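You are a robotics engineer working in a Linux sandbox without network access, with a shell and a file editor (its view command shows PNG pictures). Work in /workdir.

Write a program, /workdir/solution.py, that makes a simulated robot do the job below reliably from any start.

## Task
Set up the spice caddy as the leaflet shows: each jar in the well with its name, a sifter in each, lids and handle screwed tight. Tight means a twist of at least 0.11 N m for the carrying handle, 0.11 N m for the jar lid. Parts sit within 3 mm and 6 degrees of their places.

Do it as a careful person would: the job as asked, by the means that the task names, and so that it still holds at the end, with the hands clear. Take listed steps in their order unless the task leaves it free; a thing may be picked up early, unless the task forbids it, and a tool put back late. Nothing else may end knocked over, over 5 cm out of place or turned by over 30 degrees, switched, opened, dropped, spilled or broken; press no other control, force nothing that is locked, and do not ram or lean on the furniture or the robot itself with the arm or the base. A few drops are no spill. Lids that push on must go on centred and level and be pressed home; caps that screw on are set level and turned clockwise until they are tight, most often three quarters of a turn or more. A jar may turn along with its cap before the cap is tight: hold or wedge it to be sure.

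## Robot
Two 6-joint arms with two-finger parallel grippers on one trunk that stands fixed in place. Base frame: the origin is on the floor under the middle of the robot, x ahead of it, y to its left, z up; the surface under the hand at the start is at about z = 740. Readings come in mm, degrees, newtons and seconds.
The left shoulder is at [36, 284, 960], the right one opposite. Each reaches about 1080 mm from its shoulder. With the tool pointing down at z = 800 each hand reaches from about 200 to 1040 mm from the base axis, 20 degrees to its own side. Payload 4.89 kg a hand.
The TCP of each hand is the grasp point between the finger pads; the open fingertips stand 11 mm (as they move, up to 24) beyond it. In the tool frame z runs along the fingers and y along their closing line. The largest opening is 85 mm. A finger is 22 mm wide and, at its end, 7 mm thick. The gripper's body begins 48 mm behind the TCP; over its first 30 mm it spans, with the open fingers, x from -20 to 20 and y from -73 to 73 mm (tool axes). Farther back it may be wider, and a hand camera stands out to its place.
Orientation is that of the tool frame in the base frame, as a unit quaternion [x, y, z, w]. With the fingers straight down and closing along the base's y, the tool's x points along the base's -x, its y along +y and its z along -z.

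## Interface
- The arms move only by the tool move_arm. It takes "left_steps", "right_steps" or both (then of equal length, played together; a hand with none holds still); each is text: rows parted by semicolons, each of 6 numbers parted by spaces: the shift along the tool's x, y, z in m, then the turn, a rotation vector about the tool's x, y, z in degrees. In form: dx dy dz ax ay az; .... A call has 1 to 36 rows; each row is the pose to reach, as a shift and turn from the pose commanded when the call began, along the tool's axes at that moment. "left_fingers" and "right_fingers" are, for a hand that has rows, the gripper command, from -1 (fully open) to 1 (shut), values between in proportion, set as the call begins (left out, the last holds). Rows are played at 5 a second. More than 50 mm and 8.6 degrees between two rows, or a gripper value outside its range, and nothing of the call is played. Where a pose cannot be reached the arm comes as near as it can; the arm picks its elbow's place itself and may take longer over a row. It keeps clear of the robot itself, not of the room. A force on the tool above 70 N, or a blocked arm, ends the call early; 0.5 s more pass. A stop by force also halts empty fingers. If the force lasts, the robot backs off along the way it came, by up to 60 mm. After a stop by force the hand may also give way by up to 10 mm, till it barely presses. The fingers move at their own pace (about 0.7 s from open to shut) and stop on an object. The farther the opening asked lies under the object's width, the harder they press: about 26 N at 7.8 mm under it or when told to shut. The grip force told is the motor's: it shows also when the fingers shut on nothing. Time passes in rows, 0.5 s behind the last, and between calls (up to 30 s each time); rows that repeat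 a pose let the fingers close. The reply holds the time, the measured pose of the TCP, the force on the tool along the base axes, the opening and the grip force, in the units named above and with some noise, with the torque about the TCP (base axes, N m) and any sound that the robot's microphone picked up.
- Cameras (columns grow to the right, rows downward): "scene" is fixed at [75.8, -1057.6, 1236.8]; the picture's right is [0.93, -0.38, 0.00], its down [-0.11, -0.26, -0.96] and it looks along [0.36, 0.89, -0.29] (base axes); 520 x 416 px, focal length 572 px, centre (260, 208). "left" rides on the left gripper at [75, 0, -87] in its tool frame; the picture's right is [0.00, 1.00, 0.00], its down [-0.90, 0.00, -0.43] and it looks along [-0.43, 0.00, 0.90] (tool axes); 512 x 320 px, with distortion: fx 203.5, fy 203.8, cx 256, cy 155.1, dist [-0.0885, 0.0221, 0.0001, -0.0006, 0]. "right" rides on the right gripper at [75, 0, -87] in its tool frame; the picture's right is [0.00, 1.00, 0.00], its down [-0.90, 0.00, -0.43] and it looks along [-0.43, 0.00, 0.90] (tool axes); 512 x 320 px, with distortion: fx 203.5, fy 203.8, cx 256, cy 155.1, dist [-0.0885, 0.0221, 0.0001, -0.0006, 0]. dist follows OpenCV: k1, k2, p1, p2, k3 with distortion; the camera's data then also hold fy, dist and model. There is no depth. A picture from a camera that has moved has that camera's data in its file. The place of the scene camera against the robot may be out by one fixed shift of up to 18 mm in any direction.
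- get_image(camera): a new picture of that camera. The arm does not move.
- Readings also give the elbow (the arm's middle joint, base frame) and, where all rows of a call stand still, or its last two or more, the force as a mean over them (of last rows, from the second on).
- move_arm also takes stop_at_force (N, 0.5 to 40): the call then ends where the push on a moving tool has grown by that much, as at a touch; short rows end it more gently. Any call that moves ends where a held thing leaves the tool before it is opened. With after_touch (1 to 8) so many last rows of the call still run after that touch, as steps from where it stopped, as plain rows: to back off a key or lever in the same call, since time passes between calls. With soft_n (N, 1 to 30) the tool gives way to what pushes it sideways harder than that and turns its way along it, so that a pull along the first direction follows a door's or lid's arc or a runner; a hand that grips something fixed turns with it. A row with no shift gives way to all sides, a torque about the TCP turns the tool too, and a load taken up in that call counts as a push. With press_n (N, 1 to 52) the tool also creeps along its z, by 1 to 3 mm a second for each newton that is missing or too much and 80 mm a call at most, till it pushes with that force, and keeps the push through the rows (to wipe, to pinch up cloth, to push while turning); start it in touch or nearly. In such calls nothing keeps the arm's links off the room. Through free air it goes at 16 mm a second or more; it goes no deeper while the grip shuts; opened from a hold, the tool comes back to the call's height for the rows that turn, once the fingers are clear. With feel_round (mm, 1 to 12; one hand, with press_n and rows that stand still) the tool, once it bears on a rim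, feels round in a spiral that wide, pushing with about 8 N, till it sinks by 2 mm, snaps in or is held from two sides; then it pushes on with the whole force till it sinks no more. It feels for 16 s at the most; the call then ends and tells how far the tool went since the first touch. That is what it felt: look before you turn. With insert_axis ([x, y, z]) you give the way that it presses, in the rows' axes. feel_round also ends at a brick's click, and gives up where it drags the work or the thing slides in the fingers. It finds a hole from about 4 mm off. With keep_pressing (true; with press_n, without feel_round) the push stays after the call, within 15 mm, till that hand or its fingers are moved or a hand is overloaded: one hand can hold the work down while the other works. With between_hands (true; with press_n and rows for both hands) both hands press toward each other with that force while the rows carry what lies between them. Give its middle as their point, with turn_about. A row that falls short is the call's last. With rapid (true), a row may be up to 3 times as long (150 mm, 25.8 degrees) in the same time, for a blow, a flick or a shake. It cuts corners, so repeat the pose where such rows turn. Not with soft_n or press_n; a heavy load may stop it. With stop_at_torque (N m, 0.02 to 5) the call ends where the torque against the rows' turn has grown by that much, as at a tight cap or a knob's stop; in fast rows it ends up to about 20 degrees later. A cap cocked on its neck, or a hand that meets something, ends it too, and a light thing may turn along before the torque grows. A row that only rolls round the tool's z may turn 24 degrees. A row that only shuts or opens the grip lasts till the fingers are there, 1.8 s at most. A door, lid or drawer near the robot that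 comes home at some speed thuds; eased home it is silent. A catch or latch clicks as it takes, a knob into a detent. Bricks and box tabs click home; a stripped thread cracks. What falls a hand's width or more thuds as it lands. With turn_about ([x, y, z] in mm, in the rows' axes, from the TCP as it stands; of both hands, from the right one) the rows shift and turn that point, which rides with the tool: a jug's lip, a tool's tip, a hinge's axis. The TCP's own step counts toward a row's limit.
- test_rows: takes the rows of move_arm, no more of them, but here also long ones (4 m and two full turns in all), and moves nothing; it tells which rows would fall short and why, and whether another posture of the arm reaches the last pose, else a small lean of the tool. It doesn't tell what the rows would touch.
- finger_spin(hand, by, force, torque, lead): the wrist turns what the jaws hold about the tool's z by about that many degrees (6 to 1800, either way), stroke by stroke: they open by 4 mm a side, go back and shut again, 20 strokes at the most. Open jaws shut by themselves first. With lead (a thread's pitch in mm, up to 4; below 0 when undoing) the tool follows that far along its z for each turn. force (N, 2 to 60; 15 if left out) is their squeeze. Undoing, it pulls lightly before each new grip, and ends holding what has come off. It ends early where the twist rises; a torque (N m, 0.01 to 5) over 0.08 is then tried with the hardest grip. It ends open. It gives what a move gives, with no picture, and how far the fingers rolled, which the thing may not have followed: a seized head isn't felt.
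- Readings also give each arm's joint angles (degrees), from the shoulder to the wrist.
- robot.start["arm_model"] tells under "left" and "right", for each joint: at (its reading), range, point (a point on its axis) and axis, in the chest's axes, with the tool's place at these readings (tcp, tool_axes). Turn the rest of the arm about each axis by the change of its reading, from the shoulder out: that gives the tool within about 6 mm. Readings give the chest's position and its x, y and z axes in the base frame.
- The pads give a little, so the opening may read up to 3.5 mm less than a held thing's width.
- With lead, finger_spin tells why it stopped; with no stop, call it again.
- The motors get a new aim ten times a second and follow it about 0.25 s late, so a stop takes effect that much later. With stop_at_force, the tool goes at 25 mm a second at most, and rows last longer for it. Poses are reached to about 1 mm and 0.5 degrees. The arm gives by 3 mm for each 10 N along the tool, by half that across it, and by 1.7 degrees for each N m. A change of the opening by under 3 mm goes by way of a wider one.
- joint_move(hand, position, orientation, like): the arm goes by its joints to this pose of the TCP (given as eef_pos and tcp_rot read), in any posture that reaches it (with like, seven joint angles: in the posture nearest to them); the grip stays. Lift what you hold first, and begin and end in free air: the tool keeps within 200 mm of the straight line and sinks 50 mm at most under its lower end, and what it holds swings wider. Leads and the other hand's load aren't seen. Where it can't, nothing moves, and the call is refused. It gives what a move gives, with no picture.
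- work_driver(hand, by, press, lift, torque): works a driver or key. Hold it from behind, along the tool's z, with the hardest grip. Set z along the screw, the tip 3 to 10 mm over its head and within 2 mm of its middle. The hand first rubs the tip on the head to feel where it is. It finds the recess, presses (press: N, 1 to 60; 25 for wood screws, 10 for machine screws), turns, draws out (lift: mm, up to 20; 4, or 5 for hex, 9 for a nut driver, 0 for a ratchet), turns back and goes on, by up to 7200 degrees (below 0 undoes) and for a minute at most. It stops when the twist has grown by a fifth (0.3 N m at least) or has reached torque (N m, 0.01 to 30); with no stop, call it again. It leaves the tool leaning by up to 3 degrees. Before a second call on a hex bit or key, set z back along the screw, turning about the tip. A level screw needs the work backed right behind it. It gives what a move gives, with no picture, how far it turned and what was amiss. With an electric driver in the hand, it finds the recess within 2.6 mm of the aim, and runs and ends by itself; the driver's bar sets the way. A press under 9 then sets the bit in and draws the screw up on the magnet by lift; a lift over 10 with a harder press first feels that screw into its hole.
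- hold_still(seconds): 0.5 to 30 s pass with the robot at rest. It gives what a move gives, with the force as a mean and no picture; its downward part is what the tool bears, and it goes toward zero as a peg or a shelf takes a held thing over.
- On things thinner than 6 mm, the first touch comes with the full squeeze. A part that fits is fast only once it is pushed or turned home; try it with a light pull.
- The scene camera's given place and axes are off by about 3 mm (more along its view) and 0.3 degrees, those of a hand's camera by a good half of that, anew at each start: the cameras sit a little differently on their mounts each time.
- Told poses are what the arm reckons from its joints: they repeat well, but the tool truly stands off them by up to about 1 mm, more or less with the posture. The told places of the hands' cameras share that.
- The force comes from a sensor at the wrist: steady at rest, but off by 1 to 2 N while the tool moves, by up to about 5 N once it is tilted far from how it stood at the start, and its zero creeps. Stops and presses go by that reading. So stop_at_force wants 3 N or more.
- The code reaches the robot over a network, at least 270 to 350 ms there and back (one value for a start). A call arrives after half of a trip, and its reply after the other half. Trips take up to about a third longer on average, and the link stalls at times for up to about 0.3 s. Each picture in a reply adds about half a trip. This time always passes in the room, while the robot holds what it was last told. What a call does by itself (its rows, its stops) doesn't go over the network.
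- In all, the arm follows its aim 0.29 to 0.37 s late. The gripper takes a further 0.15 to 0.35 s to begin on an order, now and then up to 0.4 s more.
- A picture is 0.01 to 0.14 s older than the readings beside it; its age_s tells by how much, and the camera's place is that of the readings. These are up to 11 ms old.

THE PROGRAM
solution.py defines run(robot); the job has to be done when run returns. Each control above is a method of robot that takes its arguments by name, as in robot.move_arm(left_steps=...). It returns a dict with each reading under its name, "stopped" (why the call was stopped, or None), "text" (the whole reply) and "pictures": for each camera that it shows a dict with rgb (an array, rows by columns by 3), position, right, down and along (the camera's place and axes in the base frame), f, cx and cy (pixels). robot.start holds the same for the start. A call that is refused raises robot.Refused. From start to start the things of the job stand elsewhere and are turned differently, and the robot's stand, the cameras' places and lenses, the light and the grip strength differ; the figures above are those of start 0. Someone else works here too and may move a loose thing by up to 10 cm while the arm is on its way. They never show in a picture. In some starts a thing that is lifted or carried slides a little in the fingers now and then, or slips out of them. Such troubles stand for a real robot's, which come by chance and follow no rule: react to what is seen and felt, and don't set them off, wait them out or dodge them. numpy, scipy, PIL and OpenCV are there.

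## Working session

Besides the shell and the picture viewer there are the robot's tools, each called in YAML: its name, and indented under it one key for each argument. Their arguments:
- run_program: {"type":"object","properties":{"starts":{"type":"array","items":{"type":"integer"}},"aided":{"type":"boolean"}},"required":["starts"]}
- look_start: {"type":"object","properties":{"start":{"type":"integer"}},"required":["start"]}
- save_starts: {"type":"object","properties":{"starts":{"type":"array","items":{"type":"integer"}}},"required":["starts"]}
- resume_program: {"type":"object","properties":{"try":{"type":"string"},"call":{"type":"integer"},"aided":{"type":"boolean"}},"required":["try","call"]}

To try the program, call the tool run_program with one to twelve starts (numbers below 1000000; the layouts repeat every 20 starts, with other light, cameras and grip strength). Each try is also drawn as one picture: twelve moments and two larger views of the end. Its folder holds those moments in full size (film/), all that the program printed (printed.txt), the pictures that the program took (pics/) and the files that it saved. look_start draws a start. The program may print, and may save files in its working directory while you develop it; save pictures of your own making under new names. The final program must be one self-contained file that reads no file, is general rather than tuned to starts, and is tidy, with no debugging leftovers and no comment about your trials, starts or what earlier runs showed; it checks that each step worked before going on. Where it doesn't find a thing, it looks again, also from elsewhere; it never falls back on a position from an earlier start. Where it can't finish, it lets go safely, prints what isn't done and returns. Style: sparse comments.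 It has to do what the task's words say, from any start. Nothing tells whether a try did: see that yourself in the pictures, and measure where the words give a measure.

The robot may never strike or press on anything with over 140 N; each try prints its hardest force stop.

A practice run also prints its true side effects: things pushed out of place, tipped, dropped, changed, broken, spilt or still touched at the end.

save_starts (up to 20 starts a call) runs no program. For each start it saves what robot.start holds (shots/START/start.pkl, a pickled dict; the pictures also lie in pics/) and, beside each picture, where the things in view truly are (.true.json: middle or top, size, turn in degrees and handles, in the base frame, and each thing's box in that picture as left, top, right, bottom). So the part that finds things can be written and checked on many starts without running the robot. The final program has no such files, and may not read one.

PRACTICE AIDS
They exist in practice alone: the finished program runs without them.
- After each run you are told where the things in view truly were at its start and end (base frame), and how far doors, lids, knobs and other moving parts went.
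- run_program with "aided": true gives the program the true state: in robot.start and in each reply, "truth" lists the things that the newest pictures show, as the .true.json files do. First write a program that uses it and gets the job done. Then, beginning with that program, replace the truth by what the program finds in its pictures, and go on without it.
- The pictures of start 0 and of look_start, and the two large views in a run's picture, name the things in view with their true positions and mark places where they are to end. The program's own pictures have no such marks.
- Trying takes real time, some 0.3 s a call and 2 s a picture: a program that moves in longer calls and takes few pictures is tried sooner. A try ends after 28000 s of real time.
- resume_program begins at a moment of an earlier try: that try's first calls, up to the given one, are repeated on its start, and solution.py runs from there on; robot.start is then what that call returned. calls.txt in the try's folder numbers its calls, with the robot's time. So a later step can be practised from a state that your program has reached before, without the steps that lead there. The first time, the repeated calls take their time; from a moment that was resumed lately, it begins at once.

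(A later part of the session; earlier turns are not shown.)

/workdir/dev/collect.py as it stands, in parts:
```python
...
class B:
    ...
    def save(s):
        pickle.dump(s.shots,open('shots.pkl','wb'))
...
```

```bash
cd /workdir; cmp solution.py runs/032_start146/solution.py && echo same; sed -n 1,545p solution.py
```

```text
same
"""Sets up the spice caddy in the leaflet's order: handle, jars, sifters, lids.

Lengths are in mm and angles in degrees. Poses are 4 x 4 matrices in the base frame.
"""
import collections
import copy
import functools
import itertools

import cv2
import numpy as np
from scipy.ndimage import gaussian_filter
from scipy.spatial.transform import Rotation

TABLE_Z = 740.0
BOARD_Z = 752.0
HANDS = ("left", "right")
UP = np.array([0.0, 0.0, 1.0])
DOWN = np.diag([-1.0, 1.0, -1.0])
WELLS = {"pepper": 126.0, "garlic": 52.0, "chives": -52.0, "paprika": -126.0}
LABELS = {"pepper": "blue", "garlic": "yellow", "chives": "green", "paprika": "red"}
CONTENTS = {"pepper": "dark", "garlic": "pale", "chives": "green", "paprika": "red"}


# ---------------------------------------------------------------- geometry

def unit(v):
    return v / (np.linalg.norm(v, axis=-1, keepdims=True) + 1e-12)


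def turn(vector):
    return cv2.Rodrigues(np.radians(np.asarray(vector, float)))[0]


def turn_vector(matrix):
    return Rotation.from_matrix(matrix[:3, :3]).as_rotvec(degrees=True)


def heading(angle):
    return turn(UP * angle)[:, 0]


def bearing(v):
    return np.degrees(np.arctan2(v[1], v[0]))


def angle_between(a, b):
    return np.degrees(np.arccos(np.clip(unit(a) @ unit(b), -1, 1)))


def wrap(angle, period=360.0):
    return (angle + period / 2) % period - period / 2


def pose_of(position=(0, 0, 0), rotation=np.eye(3)):
    pose = np.eye(4)
    pose[:3, :3], pose[:3, 3] = rotation, position
    return pose


def inverse(pose):
    return pose_of(-pose[:3, 3] @ pose[:3, :3], pose[:3, :3].T)


def shifted(pose, by):
    return pose_of(pose[:3, 3] + by, pose[:3, :3])


def mismatch(a, b):
    """How far two poses are apart, a degree counting as a millimetre."""
    return np.linalg.norm(a[:3, 3] - b[:3, 3]) + np.linalg.norm(turn_vector(a[:3, :3].T @ b[:3, :3]))


def apply(pose, points):
    return np.asarray(points) @ pose[:3, :3].T + pose[:3, 3]


def grid(*axes):
    return np.stack(np.meshgrid(*axes, indexing="ij"), -1).reshape(-1, len(axes)).astype(float)


def orientations(step, spin_step):
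    """Rotations that point z everywhere, each spun about it through a quarter turn."""
    return [turn(UP * angle) @ turn((0, tilt, 0)) @ turn(UP * spin) for tilt in np.linspace(0, 180, 180 // step + 1)
            for angle in np.linspace(0, 360, int(360 / step * np.sin(np.radians(tilt))) + 1, endpoint=False)
            for spin in range(0, 90, spin_step)]


def first(entry):
    return entry[0]


def second(entry):
    return entry[1]


class Solid:
    """A box, or a cylinder about its z axis."""

    def __init__(self, pose, half, is_round=False, colour=None):
        self.pose, self.half = pose, np.asarray(half, float)
        self.is_round, self.colour = is_round, colour

    def placed(self, pose):
        return Solid(pose @ self.pose, self.half, self.is_round, self.colour)

    def local(self, points):
        return (points - self.pose[:3, 3]) @ self.pose[:3, :3]

    def surface(self, step):
        counts = np.ceil(2 * self.half / step).astype(int) + 1
        points = grid(*(np.linspace(-1, 1, count) for count in counts))
        points = points[np.abs(points).max(1) > 0.999]
        if self.is_round:
            points[:, :2] = unit(points[:, :2]) * np.abs(points[:, :2]).max(1, keepdims=True)
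        return apply(self.pose, points * self.half)

    def distance(self, points):
        p = np.abs(self.local(points))
        if self.is_round:
            over = np.stack([np.hypot(p[:, 0], p[:, 1]), p[:, 2]], 1) - self.half[1:]
        else:
            over = p - self.half
        return np.linalg.norm(np.maximum(over, 0), axis=1) + np.minimum(over.max(1), 0)

    def entry(self, eye, points, grow=0.0):
        """The share of the way from eye to each point at which the solid is met, else inf."""
        start, half = self.local(eye), self.half + grow
        way = self.local(points) - start + 1e-9
        a, b = (-half - start) / way, (half - start) / way
        near, far = np.minimum(a, b).max(1), np.maximum(a, b).min(1)
        if self.is_round:
            square = (way[:, :2] ** 2).sum(1)
            middle = -(way[:, :2] @ start[:2]) / square
            spread = middle ** 2 - (start[:2] @ start[:2] - half[0] ** 2) / square
            spread = np.sqrt(np.maximum(spread, 0))
            near, far = np.maximum(near, middle - spread), np.minimum(far, middle + spread)
        return np.where((near < far) & (far > 0), near, np.inf)


def box(x, y, z, colour=None):
    low, high = np.sort([x, y, z]).T
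    return Solid(pose_of((low + high) / 2), (high - low) / 2, False, colour)


def cylinder(radius, z0, z1, colour=None):
    return Solid(pose_of(UP * (z0 + z1) / 2), (radius, radius, abs(z1 - z0) / 2), True, colour)


def link(a, b, width, thickness):
    """A bar between two (y, z) points."""
    a, b = np.r_[0.0, a], np.r_[0.0, b]
    axis = unit(b - a)
    rotation = np.stack([[1, 0, 0], np.cross(axis, [1, 0, 0]), axis], 1)
    half = (width / 2, thickness / 2, (np.linalg.norm(b - a) + thickness) / 2)
    return Solid(pose_of((a + b) / 2, rotation), half)


def hidden(solids, eye, points, grow):
    covered = np.zeros(len(points), bool)
    for solid in solids:
        covered |= solid.entry(eye, points, grow) < 1
    return covered


# ---------------------------------------------------------------- shapes
# An edge is a row of: point, tangent, direction toward its lighter side (zero if unknown).

def line(a, b, lighter=(0, 0, 0), step=3.0):
    a, b = np.asarray(a, float), np.asarray(b, float)
    count = max(int(np.linalg.norm(b - a) / step), 2)
    points = np.linspace(a, b, count + 1)[1:-1]
    return np.hstack([points, np.tile(np.r_[unit(b - a), lighter], (len(points), 1))])


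def loop(corners, step=3.0):
    return np.vstack([line(a, b, step=step) for a, b in zip(corners, np.roll(corners, 1, 0))])


def rectangle(x, y, z, half_x, half_y, step=3.0):
    signs = ((1, 1), (1, -1), (-1, -1), (-1, 1))
    return loop([(x + i * half_x, y + j * half_y, z) for i, j in signs], step)


def circle(radius, z, lighter=0, centre=(0, 0), count=40):
    angles = np.linspace(0, 2 * np.pi, count, endpoint=False)
    out = np.stack([np.cos(angles), np.sin(angles), 0 * angles], 1)
    return np.hstack([out * radius + (*centre, z), np.cross(UP, out), out * lighter])


def turned(edges, angle):
    return (edges.reshape(-1, 3) @ turn(UP * angle).T).reshape(edges.shape)


class Shape:
    """solids are what is seen, hull is what is touched. tone: the outside is lighter (1) or darker (-1)."""

    def __init__(self, solids, edges, hull=None, tone=0):
        self.solids, self.hull = solids, hull or solids
        self.edges, self.tone = np.vstack(edges), tone
        self.colours = tuple(sorted({solid.colour for solid in solids if solid.colour}))

    def skin(self):
        return np.vstack([solid.surface(8) for solid in self.hull])

    def outline(self, eye):
        """The edges that show from a place in the shape's own frame."""
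        edges = [self.edges]
        reach = np.hypot(eye[0], eye[1])
        for solid in self.solids:
            radius, _, half = solid.half
            if solid.is_round and reach > 1.3 * radius:
                for side in (-1, 1):
                    out = heading(bearing(eye) + side * np.degrees(np.arccos(radius / reach)))
                    middle = solid.pose[:3, 3] + out * radius
                    edges.append(line(middle - UP * half, middle + UP * half, out * self.tone))
        edges = np.vstack(edges)
        return edges[~hidden(self.solids, eye, edges[:, :3], -0.15)]


class HandleShape(Shape):
    KNOB = np.array([(8, 45), (16, 51), (16, 71.3), (12.7, 75)])

    def __init__(self):
        solids = [cylinder(16, 51, 71, "bamboo"), cylinder(6, -61, 45), cylinder(10, -75, -61)]
        edges = [circle(10, -75, count=24), circle(10, -61, count=24)]
        super().__init__(solids, edges, [cylinder(16, 45, 75)] + solids[1:])

    def outline(self, eye):
        """Adds the outline of the knob, which is turned from a profile of radii and heights."""
        sight = unit(UP * 60 - eye)
        side = unit(np.cross(sight, UP + 1e-6))
        out = circle(1, 0, count=48)[:, :2] @ [side, np.cross(sight, side)]
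        for _ in range(3):
            ring = self.KNOB[(np.column_stack([np.hypot(*out.T[:2]), out[:, 2]]) @ self.KNOB.T).argmax(1)]
            points = ring[:, :1] * unit(out * (1, 1, 0)) + ring[:, 1:] * UP
            sight = unit(points - eye)
            out = unit(out - sight * (out * sight).sum(1, keepdims=True))
        rest = super().outline(eye)
        rest = rest[~hidden([cylinder(14.5, 48, 74)], eye, rest[:, :3], 0)]
        return np.vstack([rest, np.hstack([points, np.cross(sight, out), 0 * out])])


def caddy_shape():
    """Its origin is the middle of the top face."""
    edges = [rectangle(0, 0, -1.5, 161.65, 39.65, 4)]
    solids = [box((-161.6, 161.6), (-39.6, 39.6), (-35, -1.5), "bamboo")]
    for spice, x in WELLS.items():
        edges.append(rectangle(x, 0, 0, 22.5, 22.5, 4))
        if LABELS[spice] != "yellow":
            edges.append(rectangle(x, -31.35, 0.4, 25.85, 5.15, 2.5))
        solids.append(box((x - 26, x + 26), (-37, -26), (-1, 0.3), LABELS[spice]))
        solids.append(box((x - 26, x + 26), (-39.7, -39), (-28.5, -6.5), LABELS[spice]))
    return Shape(solids, edges, [box((-162, 162), (-40, 40), (-35, 0)), cylinder(3, 0, 12)])


def jar_shape(spice):
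    solids = [box((-20, 20), (-20, 20), (-47, 26), CONTENTS[spice]), cylinder(14, 26, 33, CONTENTS[spice])]
    edges = [circle(18.2, 50, -1), circle(15, 50, 1), circle(18.2, 34, -1, count=24), circle(15, 34.3, 1, count=24)]
    side = np.vstack([loop([(22, -19, -15.2), (22, 19, -15.2), (22, 19, 19.5), (22, -19, 19.5)]),
                      line((20, -18, -47), (20, 18, -47)), line((20, -18, 26), (20, 18, 26)),
                      line((19.9, 19.9, -47), (19.9, 19.9, -15), step=6)])
    for angle in (0, 90, 180, 270):
        label = box((21, 22), (-19, 19), (-15.5, 18.5), LABELS[spice])
        solids.append(label.placed(pose_of(rotation=turn(UP * angle))))
        edges.append(turned(side, angle))
    return Shape(solids, edges, [box((-22, 22), (-22, 22), (-50, 32)), cylinder(18.2, 32, 50)])


def sifter_shape():
    edges = [circle(17.5, 7, -1), circle(17.5, -1, -1), circle(14.25, -7, -1, count=20)]
    return Shape([cylinder(17.5, -1, 7, "white"), cylinder(14.25, -7, -1, "white")], edges, tone=-1)


def lid_shape():
    return Shape([cylinder(22, -12, 12, "dark")], [circle(22, 12), circle(22, -12)])


def board_shape():
    return Shape([box((-140, 140), (-360, 360), (-12, 0))], [rectangle(0, 0, -0.5, 140, 360, 6)])


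def tip_depth(width):
    """How far the fingertips stand beyond the TCP at an opening."""
    return np.sqrt(57.15 ** 2 - (width / 2 - 5) ** 2) - 32.3


def pad_shape():
    """The outline of the open pads as the hand's camera sees it."""
    tip, edges = tip_depth(85), []
    for s in (-1, 1):
        edges += [line((10, 42.5 * s, tip - 2.7), (10, 49.5 * s, tip - 2.7), UP, 0.8)[1:-1],
                  line((8, 42.5 * s, tip), (-8, 42.5 * s, tip), (0, -s, 0), 2),
                  line((-11, 42.5 * s, tip - 5), (-11, 42.5 * s, tip - 37.5), (0, -s, 0), 2)]
    return Shape([], edges)


@functools.lru_cache(None)
def gripper_solids(width):
    half, tip = width / 2, tip_depth(width)
    swing = 41.1 - np.degrees(np.arcsin((half - 5) / 57.15))
    elbow = np.array([30.6, -83.1]) + (turn(UP * swing) @ [31.5, -4.1, 0])[:2]
    knuckle, heel = (half + 7.7, tip - 44.3), (half + 25.6, tip - 50.8)
    solids = [box((-20, 20), (-40, 40), (-100, -68)), box((-38, 38), (-36, 36), (-100, -80)),
              cylinder(40, -190, -100), box((-55, -28), (-20, 20), (-120, -83))]
    for s in (-1, 1):
        solids += [box((-11, 11), (half * s, (half + 7) * s), (tip - 37.5, tip)),
                   box((-8, 8), ((half + 7) * s, (half + 14) * s), (tip - 44, tip - 6))]
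        for a, b, size in (((12.7, -76.6), knuckle, 39), (knuckle, heel, 27), (heel, elbow, 27), (elbow, (30.6, -83.1), 27)):
            solids.append(link((a[0] * s, a[1]), (b[0] * s, b[1]), size, 12))
    return solids


# ---------------------------------------------------------------- pictures

NOMINAL_MOUNT = pose_of((75, 0, -87), np.stack([[0, 1, 0], [-0.9029, 0, -0.4299], [-0.4299, 0, 0.9029]], 1))

PALM_ROW = 276
NARROW = (3, 3, 2, 2, 1.5, 1.2, 1, 1)
# Name, weight, middle and spread of (warmth, greenness, lightness), in logs, against the table's wood.
COLOURS = (
    ("wood", 1.63, (0.04, 0.01, -0.50), (0.059, 0.043, 0.40)),
    ("wood", 2.46, (-0.01, -0.06, -0.03), (0.050, 0.014, 0.14)),
    ("wood", 1.91, (0.02, 0.02, 0.10), (0.042, 0.015, 0.15)),
    ("bamboo", 0.45, (0.43, 0.24, -0.45), (0.150, 0.080, 0.32)),
    ("bamboo", 0.29, (0.32, 0.23, 0.21), (0.047, 0.033, 0.17)),
    ("bamboo", 0.26, (0.20, 0.20, 0.46), (0.074, 0.048, 0.11)),
    ("pale", 0.32, (0.15, 0.16, -0.45), (0.129, 0.065, 0.21)),
    ("pale", 0.68, (-0.06, 0.14, 0.41), (0.116, 0.067, 0.20)),
    ("dark", 0.32, (-0.13, -0.04, -1.08), (0.171, 0.055, 0.38)),
    ("dark", 0.68, (-0.34, -0.03, -0.27), (0.059, 0.016, 0.31)),
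    ("white", 0.41, (-0.34, 0.01, 0.19), (0.043, 0.018, 0.36)),
    ("white", 0.59, (-0.38, 0.00, 0.76), (0.041, 0.016, 0.10)),
    ("red", 0.61, (0.43, -0.48, -0.57), (0.262, 0.192, 0.43)),
    ("red", 0.39, (0.56, -0.66, 0.06), (0.059, 0.126, 0.10)),
    ("green", 0.71, (-0.10, 0.64, -0.53), (0.130, 0.270, 0.42)),
    ("green", 0.29, (-0.22, 0.95, 0.08), (0.061, 0.094, 0.10)),
    ("blue", 1.00, (-0.95, -0.19, -0.38), (0.200, 0.035, 0.49)),
    ("yellow", 0.49, (1.21, 0.99, -0.75), (0.162, 0.136, 0.21)),
    ("yellow", 0.51, (0.73, 0.72, 0.13), (0.195, 0.125, 0.43)),
)


def colour_features(image):
    red, green, blue = cv2.split(np.log(cv2.GaussianBlur(np.asarray(image, np.float32), (0, 0), 0.7) + 6))
    return np.stack([red - blue, 2 * green - red - blue, (red + green + blue) / 3])


class View:
    """A picture of a hand's camera. The camera's axes are right, down and along."""

    def __init__(self, picture, width, mount=NOMINAL_MOUNT, wood=None):
        self.image = np.asarray(picture["rgb"], np.float32)
        axes = np.stack([picture[name] for name in ("right", "down", "along")], 1)
        self.tool = pose_of(picture["position"], turn(turn_vector(axes))) @ inverse(NOMINAL_MOUNT)
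        self.pose = self.tool @ mount
        self.focal = np.array([picture["f"], picture.get("fy", picture["f"])])
        self.centre = np.array([picture["cx"], picture["cy"]]) - 0.5
        self.distortion = picture.get("dist", np.zeros(5))
        self.wood, self.masks = wood, None
        self.blockers = [solid.placed(self.tool) for solid in gripper_solids(round(width))]

    @property
    def eye(self):
        return self.pose[:3, 3]

    def colours(self):
        """For each colour, how likely each pixel is of it."""
        features, odds = colour_features(self.image), {}
        for name, weight, middle, spread in COLOURS:
            far = sum(((f - float(w + m)) / s) ** 2 for f, w, m, s in zip(features, self.wood, middle, spread))
            odds[name] = odds.get(name, 1e-6) + float(weight / np.prod(spread)) * (1 + far / 12) ** -8
        total = sum(odds.values())
        return {name: (255 * part / total).astype(np.uint8) for name, part in odds.items()}

    def rays(self):
        """The lines of sight of the picture at half its size."""
        rows, columns = self.image.shape[:2]
        pixels = (grid(np.arange(0.5, rows, 2), np.arange(0.5, columns, 2))[:, ::-1] - self.centre) / self.focal
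        flat = cv2.undistortPoints(pixels[:, None].copy(), np.eye(3), np.asarray(self.distortion))[:, 0]
        return (unit(np.column_stack([flat, np.ones(len(flat))])) @ self.pose[:3, :3].T).astype(np.float32)

    def cover(self, solids, grow=2.0):
        """The pixels whose lines of sight meet any of the solids above the table."""
        met = np.zeros(len(self.rays), bool)
        for solid in solids:
            way = solid.pose[:3, 3] - self.eye
            clear = way @ way - np.sum((solid.half + grow) ** 2)
            near = ~met & (self.rays @ way.astype(np.float32) > (np.sqrt(clear) if clear > 0 else -np.inf))
            if near.any():
                rays = self.rays[near]
                ends = self.eye + rays * (self.eye[2] - TABLE_Z + 5) / np.maximum(-rays[:, 2:], 0.05)
                met[near] = solid.entry(self.eye, ends, grow) < 1
        return met.reshape(len(self.image) // 2, -1).repeat(2, 0).repeat(2, 1)

    def free(self):
        free = ~self.cover(self.blockers)
        free[PALM_ROW:] = False
        return free

    def project(self, points):
        p = (points - self.eye) @ self.pose[:3, :3]
        depth = np.maximum(p[..., 2], 1e-3)
        x, y = np.clip(p[..., 0] / depth, -3, 3), np.clip(p[..., 1] / depth, -3, 3)
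        k1, k2, p1, p2 = self.distortion[:4]
        r = x * x + y * y
        gain = 1 + k1 * r + k2 * r * r
        bent = [x * gain + 2 * p1 * x * y + p2 * (r + 2 * x * x), y * gain + p1 * (r + 2 * y * y) + 2 * p2 * x * y]
        return np.stack(bent, -1) * self.focal + self.centre

    def shows(self, points, solids=(), grow=2.0):
        pixels = self.project(points)
        inside = ((pixels > 3) & (pixels < (self.image.shape[1] - 4, PALM_ROW))).all(1)
        inside[inside] = ~hidden([*self.blockers, *solids], self.eye, points[inside], grow)
        return inside


def sample(image, pixels, border=cv2.BORDER_REPLICATE):
    return cv2.remap(image, pixels.astype(np.float32), None, cv2.INTER_LINEAR, borderMode=border)


def visible_edges(shape, pose, view, others):
    edges = shape.outline(apply(inverse(pose), view.eye))
    return edges[view.shows(apply(pose, edges[:, :3]), others)]


def edge_profiles(view, pose, edges, offsets):
    """The contrast at offsets (pixels) across each edge, and the edges' normals in the picture."""
    points = apply(pose, edges[:, :3])
    pixels = view.project(points)
    tangent = unit(view.project(points + 0.1 * edges[:, 3:6] @ pose[:3, :3].T) - pixels)
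    normal = tangent[:, ::-1] * (1, -1)
    lighter = np.sign(((view.project(points + 0.1 * edges[:, 6:] @ pose[:3, :3].T) - pixels) * normal).sum(1))
    places = pixels[:, None] + offsets[:, None] * normal[:, None]
    before, after = (sum(sample(view.image, places + (side * normal + along * tangent)[:, None])
                         for along in (-1, 0, 1)) / 3 for side in (-0.7, 0.7))
    change, level = after - before, (after + before) / 2 + 12
    brightness = (change * unit(level)).sum(2)
    tint = np.linalg.norm(change - brightness[..., None] * unit(level), axis=2)
    contrast = np.hypot(brightness, 2.5 * tint) / np.linalg.norm(level.mean(1), axis=1)[:, None]
    contrast[change[..., 2] * lighter[:, None] < 0] = 0
    return contrast, normal


def match_edges(view, pose, edges, spread):
    """For each edge: its distance (pixels) to the likeliest one in the picture, a weight and the normal."""
    offsets = np.arange(-np.ceil(2 * spread + 1), np.ceil(2 * spread + 1) + 0.1, 0.5)
    contrast, normal = edge_profiles(view, pose, edges, offsets)
    left, middle, right = contrast[:, :-2], contrast[:, 1:-1], contrast[:, 2:]
    merit = middle * ((middle >= left) & (middle > right)) * np.exp(-0.5 * (offsets[1:-1] / spread) ** 2)
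    best = np.arange(len(edges)), merit.argmax(1)
    a, b, c = left[best], middle[best], right[best]
    gap = offsets[best[1] + 1] + 0.25 * np.clip((c - a) / np.maximum(2 * b - a - c, 1e-6), -1, 1)
    return gap, (merit[best] > 0) * b ** 2 / (b ** 2 + 0.15 ** 2), normal


def fit(shape, pose, views, freedom, others=(), axes=np.eye(3), spreads=NARROW):
    """Moves a pose until the shape's edges lie on those of the pictures.

    freedom holds the expected errors of the pose along and about the given axes.
    Returns the pose, the share of edges that agree and the number of edges in sight.
    """
    stiffness = np.diag(1 / np.square(freedom))
    moved, agree = np.zeros(6), np.zeros(0)
    for number, spread in enumerate(spreads):
        if number % 4 == 0:
            seen = [(view, visible_edges(shape, pose, view, others)) for view in views]
            seen = [(view, edges) for view, edges in seen if len(edges) > 3]
        if not seen:
            return pose, 0.0, 0
        rows = []
        for view, edges in seen:
            gap, weight, normal = match_edges(view, pose, edges, spread)
            points = apply(pose, edges[:, :3])
            slope = ((view.project(points[:, None] + 0.1 * np.eye(3)) - view.project(points)[:, None])
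                     * normal[:, None]).sum(2) / 0.1
            across = np.linalg.norm(np.cross(unit(points - view.eye), edges[:, 3:6] @ pose[:3, :3].T), axis=1)
            lever = np.radians(np.cross(points - pose[:3, 3], slope))
            rows.append(np.column_stack([slope @ axes, lever @ axes, gap, weight * across, across]))
        rows = np.vstack(rows)
        slope, gap, weight, step = rows[:, :6], rows[:, 6], rows[:, 7], np.zeros(6)
        for _ in range(4):
            trust = weight / (1 + ((gap - slope @ step) / (0.7 * spread)) ** 2) ** 2
            step = np.linalg.solve(slope.T * trust @ slope + stiffness, slope.T * trust @ gap - stiffness @ moved)
        moved += step
        pose = pose_of(pose[:3, 3] + axes @ step[:3], turn(axes @ step[3:]) @ pose[:3, :3])
        agree = weight * np.exp(-0.5 * ((gap - slope @ step) / 0.8) ** 2)
    return pose, agree.sum() / rows[:, 8].sum(), len(agree)


def fit_holes(pose, view, reach=5.0):
    """Shifts a sifter in its own plane onto the holes in the picture. Returns the pose and how dark they are."""
    light = np.log(cv2.GaussianBlur(view.image.mean(2), (0, 0), 1.0) + 6)
    dark = cv2.morphologyEx(light, cv2.MORPH_BLACKHAT, np.ones((9, 9))) * view.free()
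    steps = np.arange(-reach, reach + 0.1, 0.25)
    shifts, found = grid(steps, steps, [0]), []
    for angle in range(0, 60, 3):
        holes = np.array([7 * UP] + [7 * UP + 9.6 * heading(angle + 60 * i) for i in range(6)])
        values = sample(dark, view.project(apply(pose, shifts[:, None] + holes)), cv2.BORDER_CONSTANT)
        merit = np.sqrt(values).sum(1)
        found.append((merit.max(), shifts[merit.argmax()], holes))
    _, shift, holes = max(found, key=first)
    pose = pose @ pose_of(shift)
    at, between = (sample(dark, view.project(apply(pose, points))[None])[0] for points in (holes, (holes[0] + holes[1:]) / 2))
    return pose, np.median(at) - np.median(between)


def hollowness(pose, view):
    """How much darker a lid's upper end is just inside its rim than on it, along a quarter of the way round."""
    light = np.log(view.image.mean(2) + 10)
    rim, inside = (sample(light, view.project(apply(pose, [circle(radius, 12, count=96)[:, :3] for radius in radii]))).mean(0)
                   for radii in ((19.7, 20.2, 20.7), (15.5, 16.5, 17.5)))
    return np.sort((rim - inside).reshape(12, -1).mean(1))[-3]


def fit_collar(pose, view):
    """Swings a held handle about its knob onto the steel collar in the picture. Returns the pose and the contrast."""
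    coolness = np.clip(view.wood[0] - colour_features(view.image)[0], -0.15, 0.4).astype(np.float32)
    front, knob = bearing(apply(inverse(pose), view.eye)), apply(pose, UP * 60)

    def arcs(radius, z, start, end):
        return [UP * z + radius * heading(front + side * angle) for angle in range(start, end, 15) for side in (-1, 1)]

    collar = arcs(8.5, -59, 7, 115)
    around = arcs(12.5, -67, 22, 100) + arcs(12.5, -55, 97, 145) + arcs(3, -55, 7, 90)
    poses = [pose_of(knob, turn(view.tool[:3, 1] * angle)) @ shifted(pose, -knob) for angle in np.arange(-20, 20, 0.1)]
    on, off = (sample(coolness, view.project(np.array([apply(each, points) for each in poses]))).mean(1)
               for points in (collar, around))
    return poses[(on - off).argmax()], (on - off).max()


def calibrate(pictures):
    """A camera's pose on its hand, from the open finger pads, and the colour it gives the table."""
    view = View(dict(pictures[0], rgb=np.mean([p["rgb"] for p in pictures], 0)), 85)
    view.pose, view.blockers = NOMINAL_MOUNT, []
    pads = fit(pad_shape(), np.eye(4), [view], (3, 3, 3, 0.2, 0.02, 0.2))[0]
    above_fingers = np.vstack([p["rgb"][:len(p["rgb"]) * 11 // 20] for p in pictures])
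    return inverse(pads) @ NOMINAL_MOUNT, np.median(colour_features(above_fingers), (1, 2))


# ---------------------------------------------------------------- finding things
```

```bash
cd /workdir; python3 - <<'E'
from PIL import Image
import glob
ims=[]
for s in range(140,152):
    f=sorted(glob.glob(f'runs/032_start{s}/film/11_*'))[0]
    ims.append(Image.open(f).convert('RGB'))
w,h=ims[0].size
print(w,h)
o=Image.new('RGB',(w*4,h*3))
for i,m in enumerate(ims): o.paste(m,((i%4)*w,(i//4)*h))
o.save('pics/ends_032.png')
E
```

```text
640 400
```

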